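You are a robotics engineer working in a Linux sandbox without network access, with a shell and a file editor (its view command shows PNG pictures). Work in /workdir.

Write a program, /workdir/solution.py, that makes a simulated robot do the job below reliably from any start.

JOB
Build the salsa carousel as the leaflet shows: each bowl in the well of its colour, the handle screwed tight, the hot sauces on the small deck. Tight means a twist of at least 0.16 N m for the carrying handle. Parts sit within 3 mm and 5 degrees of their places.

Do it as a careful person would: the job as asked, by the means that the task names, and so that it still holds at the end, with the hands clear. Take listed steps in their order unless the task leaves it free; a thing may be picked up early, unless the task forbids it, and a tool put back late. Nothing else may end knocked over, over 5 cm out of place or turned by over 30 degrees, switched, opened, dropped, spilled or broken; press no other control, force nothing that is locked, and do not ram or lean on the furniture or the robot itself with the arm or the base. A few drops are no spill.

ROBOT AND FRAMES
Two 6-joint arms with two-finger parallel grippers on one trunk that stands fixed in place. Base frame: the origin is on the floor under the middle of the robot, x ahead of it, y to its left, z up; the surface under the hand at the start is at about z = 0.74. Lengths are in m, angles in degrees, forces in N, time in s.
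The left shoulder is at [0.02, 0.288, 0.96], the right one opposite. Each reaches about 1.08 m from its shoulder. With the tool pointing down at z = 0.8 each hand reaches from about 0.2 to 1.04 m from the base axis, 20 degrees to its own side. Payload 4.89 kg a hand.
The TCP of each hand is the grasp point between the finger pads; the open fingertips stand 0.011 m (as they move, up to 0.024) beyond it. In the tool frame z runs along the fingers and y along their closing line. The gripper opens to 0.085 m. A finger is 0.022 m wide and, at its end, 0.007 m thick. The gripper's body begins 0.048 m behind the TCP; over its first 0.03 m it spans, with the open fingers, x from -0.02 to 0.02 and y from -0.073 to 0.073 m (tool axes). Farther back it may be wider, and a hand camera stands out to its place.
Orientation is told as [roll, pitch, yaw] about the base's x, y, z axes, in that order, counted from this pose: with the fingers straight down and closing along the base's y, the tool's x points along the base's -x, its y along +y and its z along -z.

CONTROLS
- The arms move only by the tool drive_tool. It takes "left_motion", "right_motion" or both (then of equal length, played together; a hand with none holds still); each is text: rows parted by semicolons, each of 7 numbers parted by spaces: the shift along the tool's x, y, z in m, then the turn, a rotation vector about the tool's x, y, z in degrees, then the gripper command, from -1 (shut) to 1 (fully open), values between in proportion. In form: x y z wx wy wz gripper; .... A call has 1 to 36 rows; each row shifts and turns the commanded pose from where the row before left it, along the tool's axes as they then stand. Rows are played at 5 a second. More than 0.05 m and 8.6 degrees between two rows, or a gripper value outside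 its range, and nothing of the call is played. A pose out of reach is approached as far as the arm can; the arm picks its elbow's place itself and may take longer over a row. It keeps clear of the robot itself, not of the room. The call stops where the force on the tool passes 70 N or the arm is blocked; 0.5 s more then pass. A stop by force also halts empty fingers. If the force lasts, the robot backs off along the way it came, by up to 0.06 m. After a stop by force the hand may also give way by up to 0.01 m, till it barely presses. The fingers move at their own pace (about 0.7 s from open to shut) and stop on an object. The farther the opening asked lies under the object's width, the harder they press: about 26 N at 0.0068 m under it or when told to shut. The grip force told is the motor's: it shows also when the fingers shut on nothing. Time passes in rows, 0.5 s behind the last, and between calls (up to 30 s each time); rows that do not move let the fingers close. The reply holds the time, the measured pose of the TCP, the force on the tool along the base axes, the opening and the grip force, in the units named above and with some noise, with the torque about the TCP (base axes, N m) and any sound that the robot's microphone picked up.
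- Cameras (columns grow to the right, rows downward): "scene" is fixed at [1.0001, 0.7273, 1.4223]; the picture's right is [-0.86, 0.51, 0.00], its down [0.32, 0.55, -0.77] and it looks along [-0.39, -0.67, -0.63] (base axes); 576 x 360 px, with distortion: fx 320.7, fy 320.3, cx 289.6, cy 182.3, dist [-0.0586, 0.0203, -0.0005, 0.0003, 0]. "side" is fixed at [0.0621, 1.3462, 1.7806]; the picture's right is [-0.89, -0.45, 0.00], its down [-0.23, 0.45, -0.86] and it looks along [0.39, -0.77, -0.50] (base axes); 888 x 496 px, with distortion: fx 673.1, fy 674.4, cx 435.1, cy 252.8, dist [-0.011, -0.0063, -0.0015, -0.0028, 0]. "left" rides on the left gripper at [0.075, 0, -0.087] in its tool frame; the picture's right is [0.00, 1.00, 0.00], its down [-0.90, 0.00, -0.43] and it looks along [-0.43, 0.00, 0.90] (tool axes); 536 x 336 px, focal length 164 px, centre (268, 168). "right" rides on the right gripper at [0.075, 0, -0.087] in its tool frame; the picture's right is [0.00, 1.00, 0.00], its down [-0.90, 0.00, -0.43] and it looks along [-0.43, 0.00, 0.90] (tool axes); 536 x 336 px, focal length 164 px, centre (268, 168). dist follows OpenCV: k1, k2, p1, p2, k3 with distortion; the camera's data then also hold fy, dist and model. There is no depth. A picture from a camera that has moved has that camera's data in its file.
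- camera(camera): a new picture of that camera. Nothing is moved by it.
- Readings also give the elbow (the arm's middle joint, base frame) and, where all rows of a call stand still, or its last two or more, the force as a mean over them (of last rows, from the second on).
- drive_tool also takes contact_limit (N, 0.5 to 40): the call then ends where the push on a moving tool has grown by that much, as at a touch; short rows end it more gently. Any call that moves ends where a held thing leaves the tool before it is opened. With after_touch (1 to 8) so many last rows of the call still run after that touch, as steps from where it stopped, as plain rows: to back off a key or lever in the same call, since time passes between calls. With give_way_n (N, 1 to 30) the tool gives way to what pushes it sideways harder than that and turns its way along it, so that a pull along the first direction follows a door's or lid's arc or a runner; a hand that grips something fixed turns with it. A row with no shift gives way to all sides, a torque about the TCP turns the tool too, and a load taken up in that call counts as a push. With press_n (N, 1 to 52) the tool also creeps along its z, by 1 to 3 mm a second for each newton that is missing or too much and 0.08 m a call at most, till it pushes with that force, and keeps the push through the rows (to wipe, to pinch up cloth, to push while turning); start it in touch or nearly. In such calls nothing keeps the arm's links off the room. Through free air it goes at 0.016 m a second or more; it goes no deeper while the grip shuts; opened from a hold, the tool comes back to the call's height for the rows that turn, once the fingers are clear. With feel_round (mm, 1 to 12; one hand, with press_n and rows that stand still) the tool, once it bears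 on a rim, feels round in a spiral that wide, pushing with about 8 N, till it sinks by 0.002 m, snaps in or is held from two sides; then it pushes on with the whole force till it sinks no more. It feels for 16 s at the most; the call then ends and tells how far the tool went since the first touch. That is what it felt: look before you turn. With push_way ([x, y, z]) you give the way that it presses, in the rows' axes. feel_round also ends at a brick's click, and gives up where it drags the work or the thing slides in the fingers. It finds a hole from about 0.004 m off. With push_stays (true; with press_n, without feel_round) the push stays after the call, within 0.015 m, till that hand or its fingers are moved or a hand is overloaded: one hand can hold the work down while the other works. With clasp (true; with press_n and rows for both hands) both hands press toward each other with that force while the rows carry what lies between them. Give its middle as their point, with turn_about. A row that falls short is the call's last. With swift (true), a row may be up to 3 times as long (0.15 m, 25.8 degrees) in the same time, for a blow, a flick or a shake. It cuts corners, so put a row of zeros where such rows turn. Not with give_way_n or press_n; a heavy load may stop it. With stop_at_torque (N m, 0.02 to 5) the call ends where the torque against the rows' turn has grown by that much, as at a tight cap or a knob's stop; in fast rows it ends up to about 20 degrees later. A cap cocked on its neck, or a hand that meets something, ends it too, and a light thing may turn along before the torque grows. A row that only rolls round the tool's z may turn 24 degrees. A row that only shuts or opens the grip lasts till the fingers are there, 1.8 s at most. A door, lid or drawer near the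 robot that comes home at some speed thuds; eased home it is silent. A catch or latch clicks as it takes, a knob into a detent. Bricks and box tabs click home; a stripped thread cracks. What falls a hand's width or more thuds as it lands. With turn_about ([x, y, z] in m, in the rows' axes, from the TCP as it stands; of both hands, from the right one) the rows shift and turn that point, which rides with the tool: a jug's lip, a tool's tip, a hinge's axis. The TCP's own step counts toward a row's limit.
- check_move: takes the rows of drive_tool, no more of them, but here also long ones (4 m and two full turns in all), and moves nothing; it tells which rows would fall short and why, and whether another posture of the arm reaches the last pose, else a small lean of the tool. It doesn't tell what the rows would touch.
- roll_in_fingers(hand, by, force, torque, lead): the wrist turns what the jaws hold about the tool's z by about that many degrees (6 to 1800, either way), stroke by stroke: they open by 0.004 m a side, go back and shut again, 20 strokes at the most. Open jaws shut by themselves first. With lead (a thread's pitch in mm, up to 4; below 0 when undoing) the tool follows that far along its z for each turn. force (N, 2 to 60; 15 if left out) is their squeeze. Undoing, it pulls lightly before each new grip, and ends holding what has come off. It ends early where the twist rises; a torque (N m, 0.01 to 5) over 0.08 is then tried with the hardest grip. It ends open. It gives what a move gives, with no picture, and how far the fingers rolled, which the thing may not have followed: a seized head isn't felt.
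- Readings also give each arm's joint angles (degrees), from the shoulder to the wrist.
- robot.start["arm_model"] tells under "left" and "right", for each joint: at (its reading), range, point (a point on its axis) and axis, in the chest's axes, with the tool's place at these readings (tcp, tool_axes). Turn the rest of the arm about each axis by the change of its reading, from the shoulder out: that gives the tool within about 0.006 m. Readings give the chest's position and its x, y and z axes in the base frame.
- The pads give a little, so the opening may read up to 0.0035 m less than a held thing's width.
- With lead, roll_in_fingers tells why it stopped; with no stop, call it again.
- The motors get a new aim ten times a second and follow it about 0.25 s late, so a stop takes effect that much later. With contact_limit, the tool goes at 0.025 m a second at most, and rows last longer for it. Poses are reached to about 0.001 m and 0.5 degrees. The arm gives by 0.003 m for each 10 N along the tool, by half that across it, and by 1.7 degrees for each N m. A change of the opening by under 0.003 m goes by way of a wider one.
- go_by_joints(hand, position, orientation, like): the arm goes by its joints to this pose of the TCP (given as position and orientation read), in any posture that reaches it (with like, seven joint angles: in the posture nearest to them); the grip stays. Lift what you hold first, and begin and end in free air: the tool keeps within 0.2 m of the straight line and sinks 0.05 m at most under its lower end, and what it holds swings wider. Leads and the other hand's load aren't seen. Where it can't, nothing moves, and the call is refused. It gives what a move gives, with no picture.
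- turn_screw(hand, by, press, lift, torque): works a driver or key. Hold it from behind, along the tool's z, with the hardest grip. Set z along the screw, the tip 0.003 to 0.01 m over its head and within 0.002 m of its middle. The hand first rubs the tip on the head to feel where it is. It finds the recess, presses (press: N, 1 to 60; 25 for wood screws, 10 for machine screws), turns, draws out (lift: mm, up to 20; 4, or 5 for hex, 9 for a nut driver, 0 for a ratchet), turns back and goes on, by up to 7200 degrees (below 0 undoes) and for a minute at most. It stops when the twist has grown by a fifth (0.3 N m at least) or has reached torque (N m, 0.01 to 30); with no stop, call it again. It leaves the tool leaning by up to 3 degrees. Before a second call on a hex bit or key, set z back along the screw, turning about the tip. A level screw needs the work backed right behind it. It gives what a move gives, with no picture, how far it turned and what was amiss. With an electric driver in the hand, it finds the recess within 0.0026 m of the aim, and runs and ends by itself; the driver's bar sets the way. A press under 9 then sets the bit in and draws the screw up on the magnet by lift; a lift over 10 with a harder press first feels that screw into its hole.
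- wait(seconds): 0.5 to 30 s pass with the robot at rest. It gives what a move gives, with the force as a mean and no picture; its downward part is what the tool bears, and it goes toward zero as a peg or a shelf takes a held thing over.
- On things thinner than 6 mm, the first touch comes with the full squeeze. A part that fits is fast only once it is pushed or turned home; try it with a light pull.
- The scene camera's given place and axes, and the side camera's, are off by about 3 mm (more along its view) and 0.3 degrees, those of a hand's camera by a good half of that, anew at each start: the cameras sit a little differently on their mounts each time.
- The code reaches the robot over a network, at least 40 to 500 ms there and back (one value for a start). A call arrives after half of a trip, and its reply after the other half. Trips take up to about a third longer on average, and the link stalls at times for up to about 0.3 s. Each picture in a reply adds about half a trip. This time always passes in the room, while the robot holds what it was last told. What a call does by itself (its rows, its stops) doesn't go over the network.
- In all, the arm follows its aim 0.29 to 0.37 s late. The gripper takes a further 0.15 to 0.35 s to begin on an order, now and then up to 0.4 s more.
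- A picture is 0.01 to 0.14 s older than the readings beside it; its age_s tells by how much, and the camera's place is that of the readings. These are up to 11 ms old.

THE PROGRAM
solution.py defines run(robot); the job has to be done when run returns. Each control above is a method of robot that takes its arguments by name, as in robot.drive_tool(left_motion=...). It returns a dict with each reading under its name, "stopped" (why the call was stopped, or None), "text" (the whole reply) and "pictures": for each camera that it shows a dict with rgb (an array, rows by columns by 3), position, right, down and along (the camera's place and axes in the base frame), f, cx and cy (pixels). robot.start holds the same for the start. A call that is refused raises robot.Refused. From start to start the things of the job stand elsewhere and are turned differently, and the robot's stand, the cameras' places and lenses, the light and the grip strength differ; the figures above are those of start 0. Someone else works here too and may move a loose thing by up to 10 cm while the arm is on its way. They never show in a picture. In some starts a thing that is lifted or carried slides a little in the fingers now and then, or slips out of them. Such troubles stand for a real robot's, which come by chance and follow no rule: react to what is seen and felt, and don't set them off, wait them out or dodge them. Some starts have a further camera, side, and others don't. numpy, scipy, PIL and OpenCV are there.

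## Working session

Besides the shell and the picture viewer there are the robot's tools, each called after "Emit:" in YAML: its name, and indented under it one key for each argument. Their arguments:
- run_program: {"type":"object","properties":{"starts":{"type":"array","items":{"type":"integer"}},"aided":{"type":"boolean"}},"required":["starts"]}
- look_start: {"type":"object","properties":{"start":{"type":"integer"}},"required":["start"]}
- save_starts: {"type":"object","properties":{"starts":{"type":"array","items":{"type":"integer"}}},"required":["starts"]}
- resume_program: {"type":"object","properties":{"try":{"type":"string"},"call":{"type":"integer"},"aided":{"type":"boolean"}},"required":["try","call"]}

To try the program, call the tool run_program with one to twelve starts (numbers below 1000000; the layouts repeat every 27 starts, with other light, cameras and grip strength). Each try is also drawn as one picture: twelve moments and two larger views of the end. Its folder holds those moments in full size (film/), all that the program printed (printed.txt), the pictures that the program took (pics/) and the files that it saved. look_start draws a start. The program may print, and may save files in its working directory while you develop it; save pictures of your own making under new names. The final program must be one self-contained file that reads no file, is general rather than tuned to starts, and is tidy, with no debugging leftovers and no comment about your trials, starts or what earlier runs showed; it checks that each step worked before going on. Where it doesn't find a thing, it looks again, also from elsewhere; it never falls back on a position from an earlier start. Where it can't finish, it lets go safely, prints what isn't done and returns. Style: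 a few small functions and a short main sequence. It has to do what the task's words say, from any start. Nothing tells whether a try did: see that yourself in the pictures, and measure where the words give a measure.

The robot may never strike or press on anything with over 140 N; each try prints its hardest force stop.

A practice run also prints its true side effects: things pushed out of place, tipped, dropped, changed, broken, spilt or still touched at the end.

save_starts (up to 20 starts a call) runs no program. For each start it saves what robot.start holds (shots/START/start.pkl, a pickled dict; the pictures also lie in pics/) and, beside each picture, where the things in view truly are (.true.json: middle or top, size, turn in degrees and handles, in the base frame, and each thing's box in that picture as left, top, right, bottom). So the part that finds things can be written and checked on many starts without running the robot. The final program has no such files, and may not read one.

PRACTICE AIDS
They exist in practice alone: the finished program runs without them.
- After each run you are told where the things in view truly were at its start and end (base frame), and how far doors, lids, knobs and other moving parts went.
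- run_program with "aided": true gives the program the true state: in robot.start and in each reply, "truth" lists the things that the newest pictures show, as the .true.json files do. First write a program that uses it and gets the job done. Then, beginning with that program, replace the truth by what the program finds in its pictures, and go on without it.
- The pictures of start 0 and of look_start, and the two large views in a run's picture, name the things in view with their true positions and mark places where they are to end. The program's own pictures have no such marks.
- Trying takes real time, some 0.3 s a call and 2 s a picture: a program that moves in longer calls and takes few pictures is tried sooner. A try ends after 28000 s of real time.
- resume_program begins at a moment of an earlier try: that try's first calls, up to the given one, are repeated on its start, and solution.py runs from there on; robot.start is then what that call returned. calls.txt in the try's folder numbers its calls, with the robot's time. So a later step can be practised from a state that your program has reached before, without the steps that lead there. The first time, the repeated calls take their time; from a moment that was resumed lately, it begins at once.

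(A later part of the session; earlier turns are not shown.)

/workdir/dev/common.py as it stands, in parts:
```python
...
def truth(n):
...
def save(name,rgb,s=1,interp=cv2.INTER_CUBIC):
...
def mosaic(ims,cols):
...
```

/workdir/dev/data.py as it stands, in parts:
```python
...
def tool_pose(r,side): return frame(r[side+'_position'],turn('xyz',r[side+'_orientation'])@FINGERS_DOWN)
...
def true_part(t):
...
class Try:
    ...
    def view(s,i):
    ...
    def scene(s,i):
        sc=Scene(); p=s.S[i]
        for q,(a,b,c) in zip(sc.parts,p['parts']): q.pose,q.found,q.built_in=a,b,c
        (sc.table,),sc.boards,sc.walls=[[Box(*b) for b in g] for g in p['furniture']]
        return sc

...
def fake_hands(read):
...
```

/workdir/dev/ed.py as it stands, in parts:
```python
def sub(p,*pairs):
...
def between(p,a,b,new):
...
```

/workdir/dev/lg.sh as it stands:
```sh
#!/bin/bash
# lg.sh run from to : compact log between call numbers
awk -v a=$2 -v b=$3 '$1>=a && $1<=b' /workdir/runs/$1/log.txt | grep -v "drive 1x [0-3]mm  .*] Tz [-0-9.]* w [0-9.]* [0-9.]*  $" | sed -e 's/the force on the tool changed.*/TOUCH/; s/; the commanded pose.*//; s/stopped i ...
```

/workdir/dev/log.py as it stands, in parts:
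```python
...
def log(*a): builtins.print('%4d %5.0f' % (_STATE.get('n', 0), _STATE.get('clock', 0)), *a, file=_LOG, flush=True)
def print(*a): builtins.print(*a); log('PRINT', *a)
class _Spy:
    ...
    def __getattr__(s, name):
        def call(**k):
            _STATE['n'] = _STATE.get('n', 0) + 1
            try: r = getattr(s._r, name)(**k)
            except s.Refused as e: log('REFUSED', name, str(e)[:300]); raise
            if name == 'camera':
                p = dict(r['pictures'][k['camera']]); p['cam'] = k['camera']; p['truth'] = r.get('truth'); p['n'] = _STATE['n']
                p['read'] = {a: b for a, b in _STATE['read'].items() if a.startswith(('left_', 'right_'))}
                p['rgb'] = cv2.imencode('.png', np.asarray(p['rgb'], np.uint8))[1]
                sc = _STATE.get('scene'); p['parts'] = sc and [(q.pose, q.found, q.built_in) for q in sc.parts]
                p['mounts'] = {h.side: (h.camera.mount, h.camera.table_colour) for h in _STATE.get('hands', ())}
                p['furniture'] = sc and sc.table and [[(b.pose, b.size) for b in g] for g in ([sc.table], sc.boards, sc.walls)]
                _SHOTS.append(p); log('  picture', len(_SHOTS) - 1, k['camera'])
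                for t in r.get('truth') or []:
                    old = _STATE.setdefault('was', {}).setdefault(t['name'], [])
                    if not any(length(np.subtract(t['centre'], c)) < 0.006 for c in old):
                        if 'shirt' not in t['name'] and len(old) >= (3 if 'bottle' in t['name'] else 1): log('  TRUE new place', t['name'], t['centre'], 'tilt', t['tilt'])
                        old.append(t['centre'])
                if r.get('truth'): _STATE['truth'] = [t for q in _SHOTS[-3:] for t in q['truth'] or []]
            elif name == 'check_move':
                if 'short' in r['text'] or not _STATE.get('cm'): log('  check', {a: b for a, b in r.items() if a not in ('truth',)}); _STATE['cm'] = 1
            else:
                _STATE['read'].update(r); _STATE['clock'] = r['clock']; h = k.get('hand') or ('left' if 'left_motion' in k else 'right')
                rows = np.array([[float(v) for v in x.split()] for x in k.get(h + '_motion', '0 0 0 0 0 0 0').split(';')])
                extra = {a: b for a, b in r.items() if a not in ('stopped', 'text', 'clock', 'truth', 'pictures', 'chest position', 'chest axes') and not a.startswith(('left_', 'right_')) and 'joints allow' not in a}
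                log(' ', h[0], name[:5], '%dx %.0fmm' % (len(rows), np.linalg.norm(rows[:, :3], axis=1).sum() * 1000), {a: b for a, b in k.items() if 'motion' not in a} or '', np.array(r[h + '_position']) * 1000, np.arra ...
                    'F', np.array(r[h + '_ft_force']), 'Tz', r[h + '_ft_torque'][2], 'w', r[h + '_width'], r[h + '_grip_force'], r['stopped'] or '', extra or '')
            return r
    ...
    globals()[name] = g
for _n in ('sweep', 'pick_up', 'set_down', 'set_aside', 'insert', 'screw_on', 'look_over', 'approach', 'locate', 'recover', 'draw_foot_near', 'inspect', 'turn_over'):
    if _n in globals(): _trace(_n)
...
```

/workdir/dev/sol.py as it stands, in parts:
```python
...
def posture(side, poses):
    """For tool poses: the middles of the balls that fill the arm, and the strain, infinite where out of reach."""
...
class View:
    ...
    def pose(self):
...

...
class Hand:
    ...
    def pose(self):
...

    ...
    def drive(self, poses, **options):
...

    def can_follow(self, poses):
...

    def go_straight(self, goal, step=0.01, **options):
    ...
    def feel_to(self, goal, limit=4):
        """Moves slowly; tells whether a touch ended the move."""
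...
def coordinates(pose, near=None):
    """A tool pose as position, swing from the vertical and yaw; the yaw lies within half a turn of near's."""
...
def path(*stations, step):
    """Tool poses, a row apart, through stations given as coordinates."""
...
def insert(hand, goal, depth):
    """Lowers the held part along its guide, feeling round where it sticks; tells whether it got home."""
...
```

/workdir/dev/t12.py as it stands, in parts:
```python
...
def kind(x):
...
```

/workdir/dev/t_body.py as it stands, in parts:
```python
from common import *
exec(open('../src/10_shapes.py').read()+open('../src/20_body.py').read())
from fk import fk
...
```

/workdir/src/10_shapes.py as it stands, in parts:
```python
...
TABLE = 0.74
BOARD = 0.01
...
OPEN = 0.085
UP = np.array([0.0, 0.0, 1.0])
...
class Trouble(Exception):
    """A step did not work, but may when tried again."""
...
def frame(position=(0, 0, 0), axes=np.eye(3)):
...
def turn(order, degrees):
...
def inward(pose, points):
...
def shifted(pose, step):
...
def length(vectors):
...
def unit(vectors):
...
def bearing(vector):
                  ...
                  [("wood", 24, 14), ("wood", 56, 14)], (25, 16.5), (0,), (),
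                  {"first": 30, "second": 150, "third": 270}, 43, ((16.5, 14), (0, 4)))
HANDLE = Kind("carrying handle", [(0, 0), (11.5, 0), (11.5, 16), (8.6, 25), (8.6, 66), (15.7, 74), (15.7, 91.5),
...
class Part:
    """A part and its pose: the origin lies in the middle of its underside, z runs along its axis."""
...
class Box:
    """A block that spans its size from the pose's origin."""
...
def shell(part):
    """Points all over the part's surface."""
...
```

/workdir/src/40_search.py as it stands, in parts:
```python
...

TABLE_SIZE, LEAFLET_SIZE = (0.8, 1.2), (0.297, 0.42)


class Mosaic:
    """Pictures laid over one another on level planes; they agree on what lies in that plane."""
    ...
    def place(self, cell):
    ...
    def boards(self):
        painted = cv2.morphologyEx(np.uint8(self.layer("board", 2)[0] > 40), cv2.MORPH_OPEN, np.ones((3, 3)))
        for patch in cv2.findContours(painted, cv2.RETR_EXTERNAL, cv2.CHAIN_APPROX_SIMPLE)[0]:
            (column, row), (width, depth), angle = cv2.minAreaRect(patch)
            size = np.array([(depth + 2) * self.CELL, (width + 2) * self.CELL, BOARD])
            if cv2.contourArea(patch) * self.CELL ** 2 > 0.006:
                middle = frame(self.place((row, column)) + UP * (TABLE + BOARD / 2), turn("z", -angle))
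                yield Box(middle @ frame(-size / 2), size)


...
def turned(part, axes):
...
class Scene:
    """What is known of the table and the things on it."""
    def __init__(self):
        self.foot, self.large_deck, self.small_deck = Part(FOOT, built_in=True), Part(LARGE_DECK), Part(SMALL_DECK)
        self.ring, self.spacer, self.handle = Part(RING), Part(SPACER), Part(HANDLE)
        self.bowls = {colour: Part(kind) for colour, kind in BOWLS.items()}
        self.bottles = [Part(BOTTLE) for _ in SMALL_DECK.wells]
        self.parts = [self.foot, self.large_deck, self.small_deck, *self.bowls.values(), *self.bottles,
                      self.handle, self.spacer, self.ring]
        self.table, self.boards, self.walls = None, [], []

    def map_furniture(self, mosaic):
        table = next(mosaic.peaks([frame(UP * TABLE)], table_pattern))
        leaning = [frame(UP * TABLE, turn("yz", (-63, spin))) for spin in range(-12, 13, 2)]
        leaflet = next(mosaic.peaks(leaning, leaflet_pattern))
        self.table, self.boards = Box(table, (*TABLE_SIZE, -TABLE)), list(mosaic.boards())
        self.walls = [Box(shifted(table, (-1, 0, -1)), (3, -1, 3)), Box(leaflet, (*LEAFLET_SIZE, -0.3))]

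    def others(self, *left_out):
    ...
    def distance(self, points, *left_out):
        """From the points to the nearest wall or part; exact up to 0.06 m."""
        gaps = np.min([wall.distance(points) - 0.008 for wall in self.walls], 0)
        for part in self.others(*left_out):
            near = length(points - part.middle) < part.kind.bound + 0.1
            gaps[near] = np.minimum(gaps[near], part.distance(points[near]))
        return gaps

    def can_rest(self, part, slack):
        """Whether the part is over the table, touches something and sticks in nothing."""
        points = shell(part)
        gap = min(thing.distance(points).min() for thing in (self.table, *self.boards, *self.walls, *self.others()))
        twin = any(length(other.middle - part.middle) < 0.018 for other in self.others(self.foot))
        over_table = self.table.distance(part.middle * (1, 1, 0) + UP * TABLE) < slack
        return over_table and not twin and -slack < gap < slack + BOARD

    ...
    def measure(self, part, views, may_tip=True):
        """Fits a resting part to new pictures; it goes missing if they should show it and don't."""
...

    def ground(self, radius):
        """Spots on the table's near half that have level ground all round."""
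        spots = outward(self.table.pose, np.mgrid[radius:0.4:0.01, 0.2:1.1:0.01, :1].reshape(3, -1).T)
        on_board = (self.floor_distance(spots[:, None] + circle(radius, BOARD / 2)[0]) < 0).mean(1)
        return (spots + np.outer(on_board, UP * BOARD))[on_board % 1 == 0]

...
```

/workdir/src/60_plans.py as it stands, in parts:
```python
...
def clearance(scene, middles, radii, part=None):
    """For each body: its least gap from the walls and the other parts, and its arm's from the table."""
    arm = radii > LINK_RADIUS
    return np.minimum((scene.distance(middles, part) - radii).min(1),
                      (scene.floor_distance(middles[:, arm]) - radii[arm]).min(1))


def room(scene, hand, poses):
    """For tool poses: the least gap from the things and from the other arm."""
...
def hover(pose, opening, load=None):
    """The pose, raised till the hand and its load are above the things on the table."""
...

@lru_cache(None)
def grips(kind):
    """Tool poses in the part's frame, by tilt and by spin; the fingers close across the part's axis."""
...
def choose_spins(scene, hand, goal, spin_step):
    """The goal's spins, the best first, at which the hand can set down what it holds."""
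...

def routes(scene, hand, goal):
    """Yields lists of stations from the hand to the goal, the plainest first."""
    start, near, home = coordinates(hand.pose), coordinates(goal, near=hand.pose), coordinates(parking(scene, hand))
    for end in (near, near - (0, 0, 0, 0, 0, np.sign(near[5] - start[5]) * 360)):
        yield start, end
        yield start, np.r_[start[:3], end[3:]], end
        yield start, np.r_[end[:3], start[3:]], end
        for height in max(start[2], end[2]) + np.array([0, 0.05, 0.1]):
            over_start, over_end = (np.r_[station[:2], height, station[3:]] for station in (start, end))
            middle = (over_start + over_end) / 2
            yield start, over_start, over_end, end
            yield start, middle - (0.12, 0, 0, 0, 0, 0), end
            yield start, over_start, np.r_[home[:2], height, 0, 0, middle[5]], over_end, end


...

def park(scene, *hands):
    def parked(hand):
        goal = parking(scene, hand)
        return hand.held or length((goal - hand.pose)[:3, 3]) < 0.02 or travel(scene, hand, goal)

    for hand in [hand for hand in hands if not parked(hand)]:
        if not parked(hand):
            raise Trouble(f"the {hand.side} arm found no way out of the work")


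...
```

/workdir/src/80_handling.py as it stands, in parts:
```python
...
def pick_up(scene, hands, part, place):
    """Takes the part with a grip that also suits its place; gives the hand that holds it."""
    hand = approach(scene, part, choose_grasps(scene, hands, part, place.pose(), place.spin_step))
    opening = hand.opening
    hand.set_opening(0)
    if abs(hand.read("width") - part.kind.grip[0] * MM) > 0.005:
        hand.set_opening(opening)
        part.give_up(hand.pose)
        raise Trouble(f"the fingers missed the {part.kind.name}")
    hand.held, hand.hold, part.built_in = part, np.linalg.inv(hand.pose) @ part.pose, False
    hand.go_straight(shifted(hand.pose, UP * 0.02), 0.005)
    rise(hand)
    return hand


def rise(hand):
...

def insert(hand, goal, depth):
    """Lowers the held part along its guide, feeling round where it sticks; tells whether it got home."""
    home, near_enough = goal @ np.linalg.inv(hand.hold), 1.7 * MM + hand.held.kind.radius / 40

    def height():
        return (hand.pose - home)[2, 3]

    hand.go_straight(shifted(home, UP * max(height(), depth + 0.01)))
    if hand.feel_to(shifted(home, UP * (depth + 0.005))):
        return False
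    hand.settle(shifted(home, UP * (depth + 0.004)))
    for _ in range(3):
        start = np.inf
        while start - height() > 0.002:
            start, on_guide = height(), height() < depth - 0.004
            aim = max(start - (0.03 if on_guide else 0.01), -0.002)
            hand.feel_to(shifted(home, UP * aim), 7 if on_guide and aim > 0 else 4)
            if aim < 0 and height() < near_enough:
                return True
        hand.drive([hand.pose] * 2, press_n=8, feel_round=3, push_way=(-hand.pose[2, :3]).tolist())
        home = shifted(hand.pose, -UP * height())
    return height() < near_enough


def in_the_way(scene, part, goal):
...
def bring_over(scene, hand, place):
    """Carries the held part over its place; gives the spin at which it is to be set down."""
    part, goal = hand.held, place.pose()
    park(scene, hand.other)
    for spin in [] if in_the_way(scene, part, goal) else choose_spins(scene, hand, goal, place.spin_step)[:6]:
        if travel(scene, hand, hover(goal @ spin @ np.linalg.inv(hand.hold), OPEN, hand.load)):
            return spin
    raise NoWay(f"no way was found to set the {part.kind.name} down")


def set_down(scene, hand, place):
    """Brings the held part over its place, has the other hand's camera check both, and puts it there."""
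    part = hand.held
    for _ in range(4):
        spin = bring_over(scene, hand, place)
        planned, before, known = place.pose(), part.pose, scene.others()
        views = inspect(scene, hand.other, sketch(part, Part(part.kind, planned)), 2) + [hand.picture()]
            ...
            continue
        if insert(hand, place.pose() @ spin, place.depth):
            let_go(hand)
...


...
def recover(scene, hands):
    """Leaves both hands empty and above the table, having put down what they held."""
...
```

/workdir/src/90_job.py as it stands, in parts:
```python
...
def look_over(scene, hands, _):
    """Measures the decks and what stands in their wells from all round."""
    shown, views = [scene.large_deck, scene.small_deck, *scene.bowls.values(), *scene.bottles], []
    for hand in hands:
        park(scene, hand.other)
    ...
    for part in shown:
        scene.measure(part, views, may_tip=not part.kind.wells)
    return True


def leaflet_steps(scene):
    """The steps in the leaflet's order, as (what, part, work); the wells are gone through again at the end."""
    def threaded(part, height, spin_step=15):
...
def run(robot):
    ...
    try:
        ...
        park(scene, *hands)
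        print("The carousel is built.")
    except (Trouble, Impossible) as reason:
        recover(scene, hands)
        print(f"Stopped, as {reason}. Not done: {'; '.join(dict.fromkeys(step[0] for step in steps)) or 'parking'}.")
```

View /workdir/view/a.png

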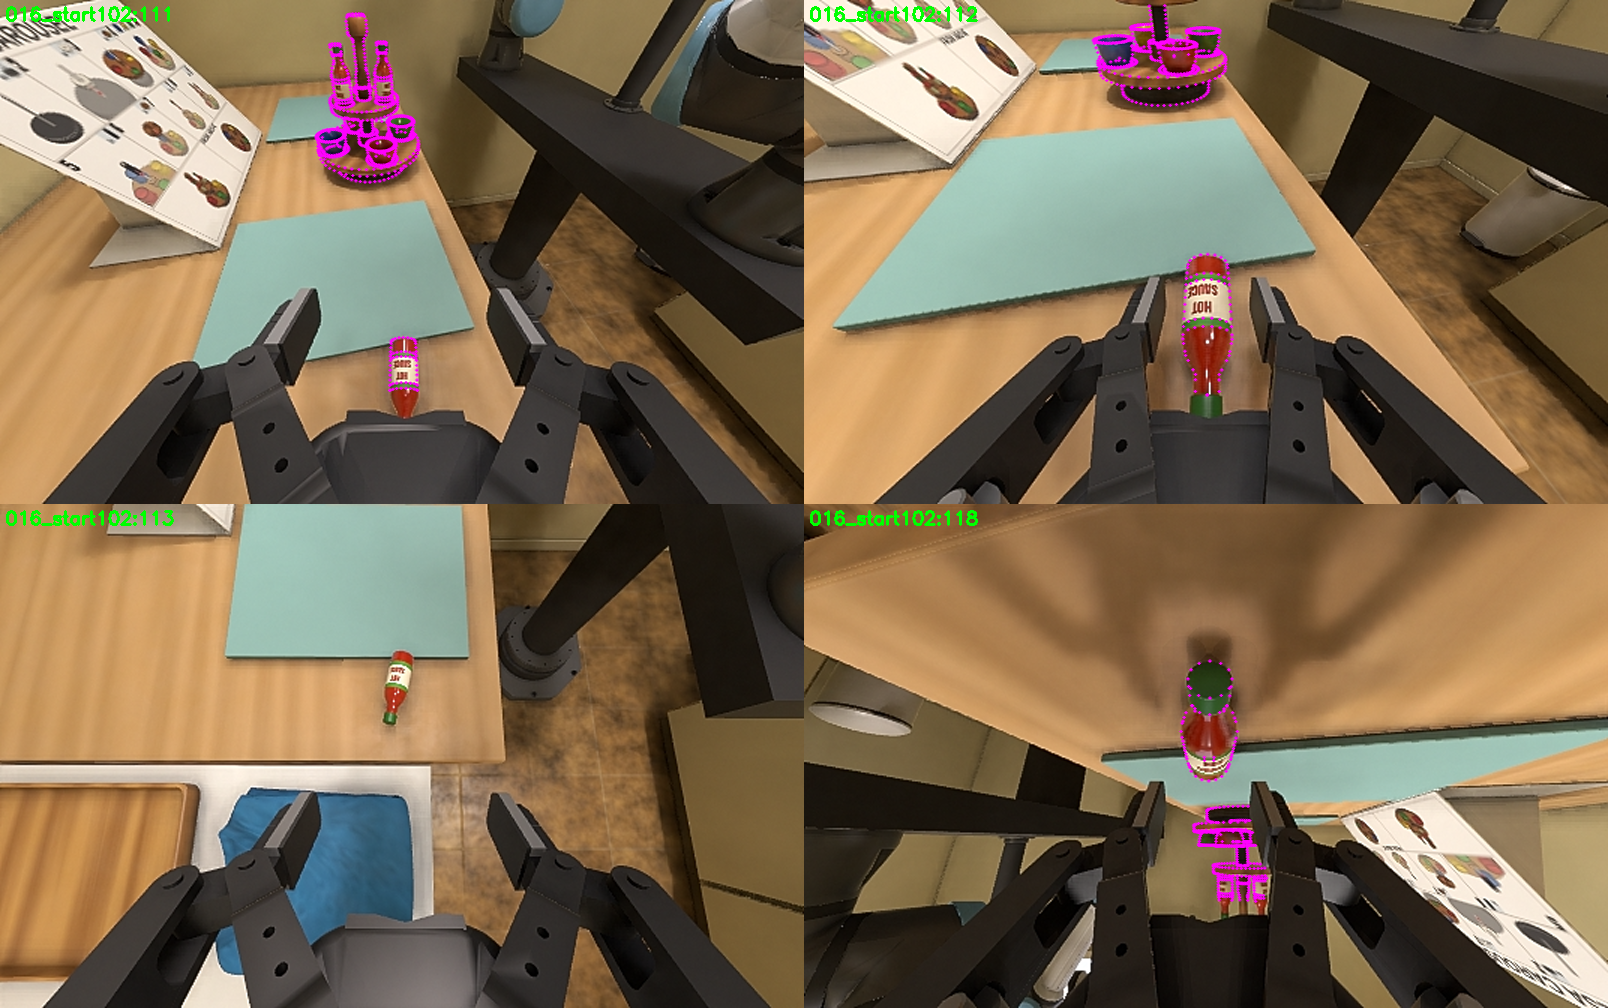

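```bash
cd /workdir && W=200 dev/lg.sh 016_start100 236 253 "picture\|LOCATE\|INSPECT"; echo;  W=200 dev/lg.sh 016_start100 565 613 "LOCATE\|INSPECT"; python3 - <<'E'
import sys; sys.path.insert(0,'dev')
from common import *
S={}
for n in range(27):
    for t in truth(n): S.setdefault(t['name'],[]).append((t['size'],t['foot_top_z']))
for k,v in S.items(): 
    if 'bowl' not in k: print(k,len(v),v[0])
E
```

```text
 237 368 fit green bowl [659. -38.2 925.3] lean 0.3 TRUE err [-0.1 0.7 -0.5] tilt 0 moved [ 0.9 -0.1 -0.8] sup 0.67 3 views
 237 368 fit large deck [659.8 38.4 773.8] lean 0.0 TRUE err [-0.2 0.4 -0.2] tilt 0 moved [-0.3 0. -0. ] sup 0.72 3 views
 237 368 INSERT right
 239 375 r drive 26x 126mm cl4 [652.8 -42.7 838.8] [ 0.1 -24.4 28.7] F [ 0.4 0.6 -0.2] Tz 0.0 w 0.0565 40.4 
 246 382 r drive 3x 10mm cl4 [654.3 -43.1 828.4] [ -0.6 -24.8 29.4] F [-0.7 0.4 -1.1] Tz 0.01 w 0.0565 40.4 
 247 383 r drive 2x 8mm cl4 [653.4 -42.1 822. ] [ 0. -24.8 28.6] F [-0.2 0.1 1.6] Tz 0.02 w 0.0565 41.0 
 249 386 r drive 5x 45mm [654.2 -41.4 867.3] [ 0. -24.8 28.6] F [-0.1 -0.6 0.6] Tz -0.02 w 0.0731 0.0 
 250 388 r drive 4x 76mm [653.7 -41.9 942.4] [ 0. -24.8 28.6] F [-0.6 -1. -0.2] Tz -0.01 w 0.0731 0.0 
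 251 388 TRUE new place green salsa bowl [0.658, -0.039, 0.8] tilt 0
 252 388 fit large deck [660. 38.2 773.8] lean 0.0 TRUE err [ 0. 0.1 -0.2] tilt 0 moved [ 0.2 -0.3 -0. ] sup 0.69 2 views
 252 388 fit green bowl [657.7 -39. 781.8] lean 0.0 TRUE err [-0.2 -0. -0. ] tilt 0 moved [-1.4 0.8 0. ] sup 0.69 2 views
 252 388 fit green bowl [657.7 -38.9 782.2] lean 0.4 TRUE err [-0.4 -0. 0.4] tilt 0 moved [-1.5 0.9 0.4] sup 0.70 2 views
 252 388 PICK_UP red bowl
 252 388 APPROACH red bowl

 565 1019 l drive 2x 8mm cl4 [703.1 25.2 920.7] [ -0.1 15.3 -18.3] F [ 0.4 -0.1 0.2] Tz -0.02 w 0.0292 40.7 2: TOUCH
 567 1022 l drive 5x 45mm [703.2 25.3 964.4] [ -0.1 15.3 -18.3] F [-0.5 0. -0.1] Tz 0.0 w 0.0453 0.1 
 569 1023 picture 130 left
 569 1023 TRUE new place hot sauce bottle [0.7, 0.026, 0.913] tilt 0
 570 1023 picture 131 right
 570 1023 fit small deck [659.9 39.9 859.9] lean 0.0 TRUE err [ 0.9 0.9 -0.1] tilt 0 moved [-0. 0.4 0. ] sup 0.62 2 views
 570 1023 fit hot sauce [700.9 26.7 863.9] lean 0.0 TRUE err [ 0.9 0.8 -1.1] tilt 0 moved [-0. -0.3 0. ] sup 0.62 2 views
 570 1023 fit hot sauce [702.8 28.2 864.6] lean 1.7 TRUE err [ 1.6 1.4 -0.4] tilt 0 moved [1.8 1.2 0.7] sup 0.64 2 views
 570 1023 LOOK_OVER foot
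 572 1027 r drive 14x 359mm [ 359.9 -333.4 1080.6] [ 0.3 -0.2 0.1] F [-1.2 -0.3 -0.6] Tz -0.03 w 0.0853 0.2 
 574 1030 l drive 12x 173mm [ 611.1 40. 1044.1] [ -0.1 -34.7 -0.1] F [-0.1 0.3 0.1] Tz -0.04 w 0.0852 0.1 
 575 1030 picture 132 left
 577 1033 l drive 7x 172mm [ 733.6 153.2 1000.6] [-35. -0.2 0.2] F [-0.3 0.5 0.1] Tz 0.0 w 0.0852 0.0 
 578 1033 picture 133 left
 580 1037 l drive 18x 115mm [ 694.8 53.1 1044.7] [ 10.1 -17.3 88.6] F [-0.2 0.2 -0.1] Tz 0.0 w 0.0852 0.0 
 581 1037 picture 134 left
 583 1041 l drive 14x 520mm [ 362.3 446.2 1081. ] [-0.2 0.2 -0.2] F [-0.8 0. 0. ] Tz -0.01 w 0.0852 0.0 
 585 1044 r drive 12x 451mm [ 609.9 39.7 1043.7] [ -0.1 -34.9 -0.3] F [-1.2 -0.4 0. ] Tz -0.01 w 0.0853 0.2 
 586 1044 picture 135 right
 588 1047 r drive 7x 172mm [ 736.5 -70.7 1000.8] [34.9 -0.5 0.3] F [ 0.7 -0.3 -0.2] Tz 0.0 w 0.0853 0.0 
 589 1047 picture 136 right
 591 1051 r drive 15x 139mm [ 662.3 37.3 1048.5] [ -0.3 -19.6 -59.9] F [-0.2 1. -1.2] Tz -0.05 w 0.0853 0.1 
 592 1051 picture 137 right
 592 1051 fit small deck [659.6 39.1 860. ] lean 0.0 TRUE err [ 0.6 0.1 -0. ] tilt 0 moved [-0.3 -0.8 0. ] sup 0.67 6 views
 592 1051 fit blue bowl [661.7 117.4 782. ] lean 0.1 TRUE err [-0.3 0.4 0.1] tilt 0 moved [1.8 0.4 0. ] sup 0.65 4 views
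 592 1051 fit blue bowl [661.8 117.1 782.2] lean 0.8 TRUE err [-0.3 0.3 0.4] tilt 0 moved [2. 0.1 0.2] sup 0.65 4 views
 592 1051 fit yellow bowl [736.5 35.2 781.9] lean 0.1 TRUE err [-0.5 0.2 0. ] tilt 0 moved [-1.1 -3.6 -0. ] sup 0.62 3 views
 592 1051 fit yellow bowl [735.3 36.4 779.7] lean 3.9 TRUE err [-0.5 1.2 -2.2] tilt 0 moved [-2.4 -2.4 -2.2] sup 0.66 3 views
 592 1051 fit green bowl [655.1 -38.1 781.9] lean 0.1 TRUE err [0.1 0.9 0.1] tilt 0 moved [-4.3 0.9 -0. ] sup 0.66 4 views
 592 1051 fit green bowl [655.2 -38.2 781.7] lean 0.3 TRUE err [ 0.2 0.9 -0.1] tilt 0 moved [-4.2 0.7 -0.2] sup 0.65 4 views
 592 1051 fit red bowl [581.4 41.8 782. ] lean 0.1 TRUE err [0.4 0.8 0.2] tilt 0 moved [-0.3 2.5 -0. ] sup 0.61 5 views
 592 1051 fit red bowl [581.7 41.8 782.2] lean 1.2 TRUE err [0.3 0.8 0.4] tilt 0 moved [0.1 2.5 0.2] sup 0.61 5 views
 592 1051 fit hot sauce [650.2 81.2 864. ] lean 0.0 TRUE err [ 0.2 0.2 -1. ] tilt 0 moved [-0.8 0. 0. ] sup 0.72 5 views
 592 1051 fit hot sauce [650.2 81.1 864.3] lean 0.2 TRUE err [ 0.1 0.2 -0.7] tilt 0 moved [-0.8 -0.1 0.3] sup 0.73 5 views
 592 1051 fit hot sauce [626.9 11.5 864. ] lean 0.0 TRUE err [-0.1 0.5 -1. ] tilt 0 moved [-0.8 1.2 0. ] sup 0.70 6 views
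 592 1051 fit hot sauce [626.9 11.6 864.3] lean 0.1 TRUE err [-0.1 0.5 -0.7] tilt 0 moved [-0.8 1.3 0.3] sup 0.71 6 views
 592 1051 fit hot sauce [700.3 26.5 864. ] lean 0.0 TRUE err [ 0.3 0.5 -1. ] tilt 0 moved [-0.4 0.3 0. ] sup 0.70 6 views
 592 1051 fit hot sauce [700.6 25.8 864.2] lean 0.7 TRUE err [ 0.3 0.3 -0.8] tilt 0 moved [-0. -0.4 0.2] sup 0.70 6 views
 592 1051 PICK_UP green bowl
 592 1051 APPROACH green bowl
 594 1059 r drive 24x 292mm [655.4 -42.2 941.8] [ 0.1 -14.8 89.7] F [-0.1 0.1 -0.1] Tz 0.0 w 0.0853 0.1 
 595 1059 picture 138 right
 595 1059 fit green bowl [655. -38.8 781.9] lean 0.1 TRUE err [0. 0.2 0.1] tilt 0 moved [-0.1 -0.7 -0. ] sup 0.64 1 views
 596 1064 r drive 18x 87mm cl4 [655.7 -40.7 855.6] [ 0.1 -14.8 89.7] F [ 0.9 -0.2 -0.1] Tz 0.03 w 0.0732 0.1 
 597 1064 picture 139 right
 597 1064 fit green bowl [654.9 -39. 781.9] lean 0.1 TRUE err [-0.1 -0. 0.1] tilt 0 moved [-0.1 -0.2 0. ] sup 0.63 1 views
 600 1068 r drive 7x 34mm cl4 [656.9 -41.5 820.2] [ 0.1 -15.3 89.2] F [ 0.2 0. -0.4] Tz 0.02 w 0.0732 0.1 
 602 1072 r drive 5x 20mm [655.6 -42.2 841.1] [ 0.1 -15.3 89.2] F [-0.3 0.1 0.3] Tz 0.01 w 0.0578 40.8 
 603 1074 r drive 7x 123mm [656.8 -41.4 963.1] [ 0.1 -15.3 89.2] F [-0.3 0.3 -1.3] Tz 0.01 w 0.0578 41.0 
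 603 1074 SET_DOWN right
 605 1075 r drive 1x 5mm [661. -41.5 964.4] [ 0.1 -15.3 89.7] F [-0.1 0.4 -0.3] Tz -0.05 w 0.0578 40.7 
 607 1079 l drive 14x 531mm [ 733.6 72.1 1029.2] [-35.1 -0.2 -0.1] F [-0.1 0.4 0.8] Tz -0.01 w 0.0852 0.1 
 608 1079 picture 140 left
 608 1079 TRUE new place green salsa bowl [0.662, -0.054, 0.953] tilt 62
 610 1085 l drive 26x 459mm [510.3 38.5 999.6] [-49.8 0. 90. ] F [ 0.2 -0.6 0. ] Tz 0.01 w 0.0852 0.1 
 611 1085 picture 141 left
 612 1085 picture 142 right
 612 1085 fit green bowl [657. -55.8 925.8] lean 19.8 TRUE err [ -2.6 3.9 -10.1] tilt 62 moved [ -2.1 -16.9 0.2] sup 0.39 3 views
 612 1085 fit green bowl [657. -55.8 925.8] lean 19.8 TRUE err [ -2.6 3.9 -10.1] tilt 62 moved [ -2.1 -16.9 0.2] sup 0.39 3 views
 612 1085 PRINT Trying again: the green bowl can't be made out in the fingers.
 612 1085 RECOVER
carousel foot 27 ([0.16, 0.16, 0.167], [0.74, 0.907])
bearing ring 27 ([0.05, 0.05, 0.01], [0.75, 0.76])
large deck 27 ([0.22, 0.22, 0.036], [0.75, 0.786])
spacer tube 27 ([0.024, 0.024, 0.05], [0.75, 0.8])
small deck 27 ([0.13, 0.13, 0.034], [0.75, 0.784])
hot sauce bottle 81 ([0.03, 0.03, 0.096], [0.75, 0.846])
carrying handle 27 ([0.032, 0.032, 0.097], [0.74, 0.837])
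deck board 25 ([0.26, 0.34, 0.01], [0.74, 0.75])
carousel leaflet 9 ([0.42, 0.193, 0.265], [0.74, 1.005])
```

```bash
cd /workdir && cat dev/ed.py && grep -n "def routes" -A3 src/60_plans.py | head -5 && cat > /tmp/e1.py <<'E'
import sys; sys.path.insert(0,'/workdir/dev')
from ed import *
import os; os.chdir('/workdir')
sub('src/10_shapes.py', '((16.5, 14), (0, 4)))', '((16.5, 14), (0, 4.7)))')
sub('src/40_search.py', '''TABLE_SIZE, LEAFLET_SIZE = (0.8, 1.2), (0.297, 0.42)
''', '''TABLE_SIZE, LEAFLET_SIZE = (0.8, 1.2), (0.297, 0.42)
PEGS = np.array([(-0.005, -0.05, BOARD / 2), (-0.005, -0.115, BOARD / 2)])  # from the right board's middle
''',
'''            (column, row), (width, depth), angle = cv2.minAreaRect(patch)
            size = np.array([(depth + 2) * self.CELL, (width + 2) * self.CELL, BOARD])
            if cv2.contourArea(patch) * self.CELL ** 2 > 0.006:
                middle = frame(self.place((row, column)) + UP * (TABLE + BOARD / 2), turn("z", -angle))
''', '''            (column, row), sides, angle = cv2.minAreaRect(patch)
            quarters = round(angle / 90)
            size = np.append((np.roll(sides, quarters + 1) + 2) * self.CELL, BOARD)
            if cv2.contourArea(patch) * self.CELL ** 2 > 0.006:
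                middle = frame(self.place((row, column)) + UP * (TABLE + BOARD / 2), turn("z", 90 * quarters - angle))
''',
'''        self.walls = [Box(shifted(table, (-1, 0, -1)), (3, -1, 3)), Box(leaflet, (*LEAFLET_SIZE, -0.3))]
''', '''        wall = Box(shifted(table, (-1, 0, -1)), (3, -1, 3))
        next_counter = Box(shifted(table, (0, TABLE_SIZE[1] + 0.025, 0)), (1, 1, 0.08))
        self.obstacles = [wall, next_counter, Box(leaflet, (*LEAFLET_SIZE, -0.3))]
        for board in sorted(self.boards, key=lambda board: board.pose[1, 3])[:1]:
            self.obstacles += [Box(board.pose @ frame(peg), (0, 0, 0.005)) for peg in PEGS + board.size / 2]
''',
'self.table, self.boards, self.walls = None, [], []', 'self.table, self.boards, self.obstacles = None, [], []',
'''From the points to the nearest wall or part; exact up to 0.06 m."""
        gaps = np.min([wall.distance(points) - 0.008 for wall in self.walls], 0)''',
'''From the points to the nearest obstacle or part; exact up to 0.06 m."""
        gaps = np.min([obstacle.distance(points) - 0.008 for obstacle in self.obstacles], 0)''',
'''        points = shell(part)
        gap = min(thing.distance(points).min() for thing in (self.table, *self.boards, *self.walls, *self.others()))
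''','''        points, things = shell(part), (self.table, *self.boards, *self.obstacles, *self.others())
        gap = min(thing.distance(points).min() for thing in things)
''',
'''    def ground(self, radius):''', '''    def sidestep(self, part):
        """The level step that takes a part out from under the decks, if it is under one."""
        steps = [np.zeros(3)]
        for deck in (deck for deck in (self.large_deck, self.small_deck) if deck.built_in):
            points = shell(part) - deck.base
            overlap = deck.kind.radius + 0.008 - length(points[points[:, 2] < -0.005, :2]).min(initial=1)
            steps.append(unit(points.mean(0) * (1, 1, 0)) * max(overlap, 0))
        return max(steps, key=length)

    def ground(self, radius):''')
between('src/60_plans.py', 'def routes(scene, hand, goal):', '@lru_cache(None)\ndef viewpoints', '''def route_room(scene, hand, stations):
    """The least gap along a route; below 0 if it leads out of the arm's reach."""
    poses = path(*stations, step=0.02)
    reached = np.isfinite(posture(hand.side, poses)[1])
    return room(scene, hand, poses).min() if reached[reached.argmax():].all() else -1


def plain_routes(scene, hand, goal, _):
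    """Yields lists of stations from the hand to the goal: straight, over the top, or near the shoulder."""
    start, near, home = coordinates(hand.pose), coordinates(goal, near=hand.pose), coordinates(parking(scene, hand))
    for end in (near, near - (0, 0, 0, 0, 0, np.sign(near[5] - start[5]) * 360)):
        yield start, end
        yield start, np.r_[start[:3], end[3:]], end
        yield start, np.r_[end[:3], start[3:]], end
        for height in min(start[2], end[2]) + np.array([0.04, 0.08, 0.14, 0.22]):
            over_start, over_end = (np.r_[at[:2], max(at[2], height), at[3:]] for at in (start, end))
            middle = (over_start + over_end) / 2
            yield start, over_start, over_end, end
            yield start, middle - (0.12, 0, 0, 0, 0, 0), end
            yield start, over_start, np.r_[home[:2], middle[2], 0, 0, middle[5]], over_end, end


def detours(scene, hand, goal, least_gap):
    """Yields a few routes that are found by growing a tree of random free moves."""
    start, end, spread = coordinates(hand.pose), coordinates(goal), np.array([0.25, 0.35, 0.17, 50, 50, 100])
    chance, branches, wanted = np.random.default_rng(0), [(start,)], 5
    for _ in range(600):
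        wish = (start + end) / 2 + spread * (chance.uniform(-1, 1, 6) + (0, 0, 1, 0, 0, 0))
        branch = min(branches, key=lambda branch: length((wish - branch[-1]) / spread))
        station = (2 * branch[-1] + wish) / 3
        if wanted and route_room(scene, hand, (branch[-1], station)) > least_gap:
            branches.append((*branch, station))
            if route_room(scene, hand, (station, end)) > least_gap:
                wanted -= 1
                yield *branch, station, end


def find_route(scene, hand, goal, routes):
    """Poses along the roomiest route that the arm can follow, or None; a load stays over the table."""
    (at_start, at_goal), options = room(scene, hand, np.array([hand.pose, goal])) - 0.004, []
    for stations in routes(scene, hand, goal, min(at_start, 0.015)):
        gap, poses = route_room(scene, hand, stations), path(*stations, step=0.025 if hand.held else 0.04)
        overhang = max(scene.table.pose[0, 3] - poses[:, 0, 3].min(), 0) if hand.held else 0
        if gap > min(at_start, 0.006):
            options.append((len(poses) + 2000 * (max(min(at_start, at_goal, 0.03) - gap, 0) + overhang), poses))
    options.sort(key=lambda option: option[0])
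    return next((poses for _, poses in options[:5] if hand.can_follow(poses)), None)


def travel(scene, hand, goal, routes=plain_routes):
    """Takes the hand through free air to the goal; tells whether there was a way."""
    poses = find_route(scene, hand, goal, routes)
    stopped = poses is not None and hand.drive(poses)
    if stopped:
        raise Trouble(f"the {hand.side} arm was stopped on its way: {stopped}")
    return poses is not None


def parking(scene, hand):
    return tool_pose(0.36, max(scene.table.pose[1, 3] + 0.25, -0.4) if hand.side == "right" else 0.45, 1.08)


def park(scene, hand):
    """Takes a hand out of the work unless it holds something; where the other arm is in its way, that goes first."""
    def parked(hand):
        goal = parking(scene, hand)
        return (hand.held or length((goal - hand.pose)[:3, 3]) < 0.02
                or any(travel(scene, hand, goal, routes) for routes in (plain_routes, detours)))

    if not (parked(hand) or parked(hand.other) and parked(hand)):
        raise Trouble(f"the {hand.side} arm found no way out of the work")


''')
sub('src/60_plans.py', 'its least gap from the walls and the other parts', 'its least gap from the obstacles and the other parts')
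sub('src/80_handling.py', '''    hand.go_straight(shifted(hand.pose, UP * 0.02), 0.005)
    rise(hand)
''', '''    aside = scene.sidestep(part)
    if aside.any():
        hand.feel_to(shifted(hand.pose, UP * 0.012))
        hand.feel_to(shifted(hand.pose, aside), 8)
    hand.go_straight(shifted(hand.pose, UP * 0.02), 0.005)
    rise(hand)
''',
'def insert(hand, goal, depth):', 'def insert(scene, hand, goal, depth):',
'''    hand.go_straight(shifted(home, UP * max(height(), depth + 0.01)))
    if hand.feel_to(shifted(home, UP * (depth + 0.005))):
        return False
''', '''    aside, entry = scene.sidestep(Part(hand.held.kind, goal)), shifted(home, UP * (depth + 0.005))
    hand.go_straight(shifted(home, aside + UP * max(height(), depth + 0.01)))
    if aside.any() and hand.feel_to(shifted(entry, aside)) or hand.feel_to(entry):
        return False
''',
'''    part, goal = hand.held, place.pose()
    park(scene, hand.other)
    for spin in [] if in_the_way(scene, part, goal) else choose_spins(scene, hand, goal, place.spin_step)[:6]:
        if travel(scene, hand, hover(goal @ spin @ np.linalg.inv(hand.hold), OPEN, hand.load)):
''', '''    part, goal = hand.held, place.pose()
    in_the_open = shifted(goal, scene.sidestep(Part(part.kind, goal)))
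    park(scene, hand.other)
    for spin in [] if in_the_way(scene, part, goal) else choose_spins(scene, hand, goal, place.spin_step)[:6]:
        if travel(scene, hand, hover(in_the_open @ spin @ np.linalg.inv(hand.hold), OPEN, hand.load)):
''',
'if insert(hand, place.pose() @ spin, place.depth):', 'if insert(scene, hand, place.pose() @ spin, place.depth):')
sub('src/90_job.py', '''    """Measures the decks and what stands in their wells from all round."""
    shown, views = [scene.large_deck, scene.small_deck, *scene.bowls.values(), *scene.bottles], []
''', '''    """Measures what stands in the wells from all round; the bowls tell how far the large deck has turned."""
    shown, views, deck = [scene.small_deck, *scene.bowls.values(), *scene.bottles], [], scene.large_deck
''', '''        scene.measure(part, views, may_tip=not part.kind.wells)
    return True
''', '''        scene.measure(part, views, may_tip=not part.kind.wells)
    turns = [bearing(inward(deck.pose, part.base) @ turn("z", deck.kind.wells[colour]))
             for colour, part in scene.bowls.items()]
    deck.pose = deck.pose @ frame(axes=turn("z", np.median(turns)))
    return True
''', '''        park(scene, *hands)
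        print("The carousel is built.")
    except (Trouble, Impossible) as reason:
        recover(scene, hands)
        print(f"Stopped, as {reason}. Not done: {'; '.join(dict.fromkeys(step[0] for step in steps)) or 'parking'}.")
''', '''        print("The carousel is built.")
    except (Trouble, Impossible) as reason:
        recover(scene, hands)
        print(f"Stopped, as {reason}. Not done: {'; '.join(dict.fromkeys(step[0] for step in steps))}.")
    for hand in hands if scene.table else ():
        with contextlib.suppress(Trouble):
            park(scene, hand)
''')
sub('dev/log.py','sc.boards, sc.walls','sc.boards, sc.obstacles', "'turn_over'):", "'turn_over', 'detours'):")
sub('dev/data.py','sc.boards,sc.walls','sc.boards,sc.obstacles')
E
python3 /tmp/e1.py && ./build.sh log.py && grep -n "walls\|park(scene, \*" src/*.py; cd dev && export OMP_NUM_THREADS=1 OPENBLAS_NUM_THREADS=1 && cat > t14.py <<'E'
from data import *
import time
for r,i,side in (('016_start84',131,1),('016_start83',116,0),('016_start102',-1,1),('016_start102',-1,0)):
    T=Try(r); sc=T.scene(i); H=fake_hands(T.S[i]['read']); h=H[side]
    for t in T.S[i]['truth']:
        if 'bottle' in t['name']:
            p=min(sc.bottles,key=lambda p:length((p.middle-t['centre'])[:2])); p.pose=true_part(t).pose
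    goal=parking(sc,h); print(r,h.side,coordinates(h.pose),room(sc,h,np.array([h.pose,goal])))
    for f in (plain_routes,detours):
        t=time.time(); P=find_route(sc,h,goal,f); print(f.__name__, None if P is None else (len(P), room(sc,h,P).min(), P[:,2,3].max()), '%.1f s'%(time.time()-t))
for r in ('016_start82','016_start93','016_start86'):
    T=Try(r); sc=Scene(); sc.map_furniture(Mosaic([T.view(i) for i in range(30)]))
    tr={t['name']:t for s in T.S[:30] for t in s['truth'] or []}['bowl board']
    print([b.size for b in sc.boards],[(b.pose[:3,3]-tr['centre'])@turn('z',tr['yaw']+90)*1000 for b in sc.obstacles[3:]])
E
python3 t14.py
```

```text
def sub(p,*pairs):
    p='/workdir/'+p; s=open(p).read()
    for a,b in zip(pairs[::2],pairs[1::2]):
        assert s.count(a)>=1,a
        s=s.replace(a,b)
    open(p,'w').write(s)
def between(p,a,b,new):
    p='/workdir/'+p; s=open(p).read(); i=s.index(a); j=s.index(b,i+1) if b else len(s)
    open(p,'w').write(s[:i]+new+s[j:])
115:def routes(scene, hand, goal):
116-    """Yields lists of stations from the hand to the goal, the plainest first."""
117-    start, near, home = coordinates(hand.pose), coordinates(goal, near=hand.pose), coordinates(parking(scene, hand))
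118-    for end in (near, near - (0, 0, 0, 0, 0, np.sign(near[5] - start[5]) * 360)):
016_start84 right [  0.76  -0.04   0.97   8.48  13.58 150.12] [0.03 0.11]
plain_routes (25, np.float64(0.03030972637897819), np.float64(1.08)) 0.1 s
detours (26, np.float64(0.021739913905812286), np.float64(1.08)) 0.1 s
016_start83 left [ 0.7  -0.01  0.96 -0.84 15.48  2.04] [0.03 0.28]
plain_routes (18, np.float64(0.034690758415367354), np.float64(1.08)) 0.1 s
detours (24, np.float64(0.016979561808425372), np.float64(1.0824456168483507)) 0.1 s
016_start102 right [  0.59   0.1    1.13 -30.06 -17.39  -0.25] [0.03 0.05]
plain_routes None 0.1 s
detours (42, np.float64(0.018139162940330415), np.float64(1.3768547488741347)) 0.3 s
016_start102 left [  0.57  -0.02   1.    73.03 -18.34  75.88] [0.02 0.15]
plain_routes None 0.1 s
detours None 1.0 s
[array([0.34, 0.26, 0.01]), array([0.34, 0.3 , 0.01])] [array([ -5. , -51.5,   0. ]), array([  -5. , -116.5,    0. ])]
[array([0.34, 0.26, 0.01]), array([0.34, 0.3 , 0.01])] [array([ -6.09, -48.78,   0.  ]), array([  -6.3 , -113.78,    0.  ])]
[array([0.34, 0.3 , 0.01]), array([0.34, 0.26, 0.01])] [array([ -5., -49.,   0.]), array([  -5., -114.,    0.])]
```

```bash
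cd /workdir/dev && python3 -c "
from common import *
import os
ims=[cv2.imread(f'/workdir/shots/{n}/pics/000_side.png')[...,::-1] for n in range(27) if os.path.exists(f'/workdir/shots/{n}/pics/000_side.png')]
print(len(ims)); save('a.png',mosaic([cv2.resize(i,(592,331),interpolation=cv2.INTER_AREA) for i in ims[:6]],2))"
```

```text
27
```

View /workdir/view/a.png

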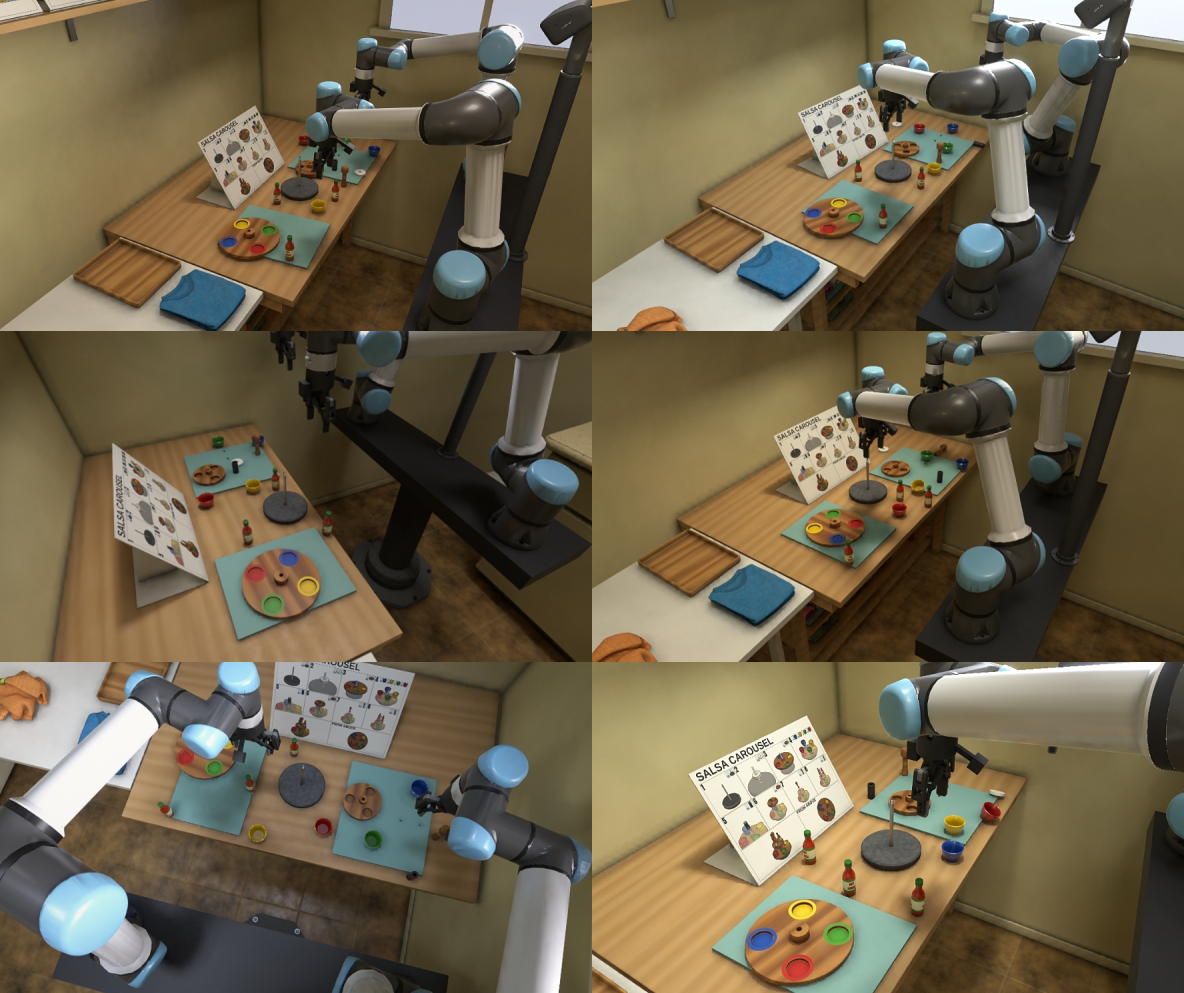

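```bash
cd /workdir/dev && python3 -c "
from common import *
def crop(n,c,x,y,w=200,h=130):
    im=cv2.imread(f'/workdir/shots/{n}/pics/000_{c}.png')[...,::-1][y:y+h,x:x+w]
    im=cv2.resize(im,None,fx=3,fy=3,interpolation=cv2.INTER_CUBIC); return np.uint8(255*(im/255)**.7)
save('a.png',mosaic([crop(0,'side',540,0),crop(1,'side',540,0),crop(1,'scene',0,30),crop(0,'scene',0,30)],2))"
```

```text
(no output)
```

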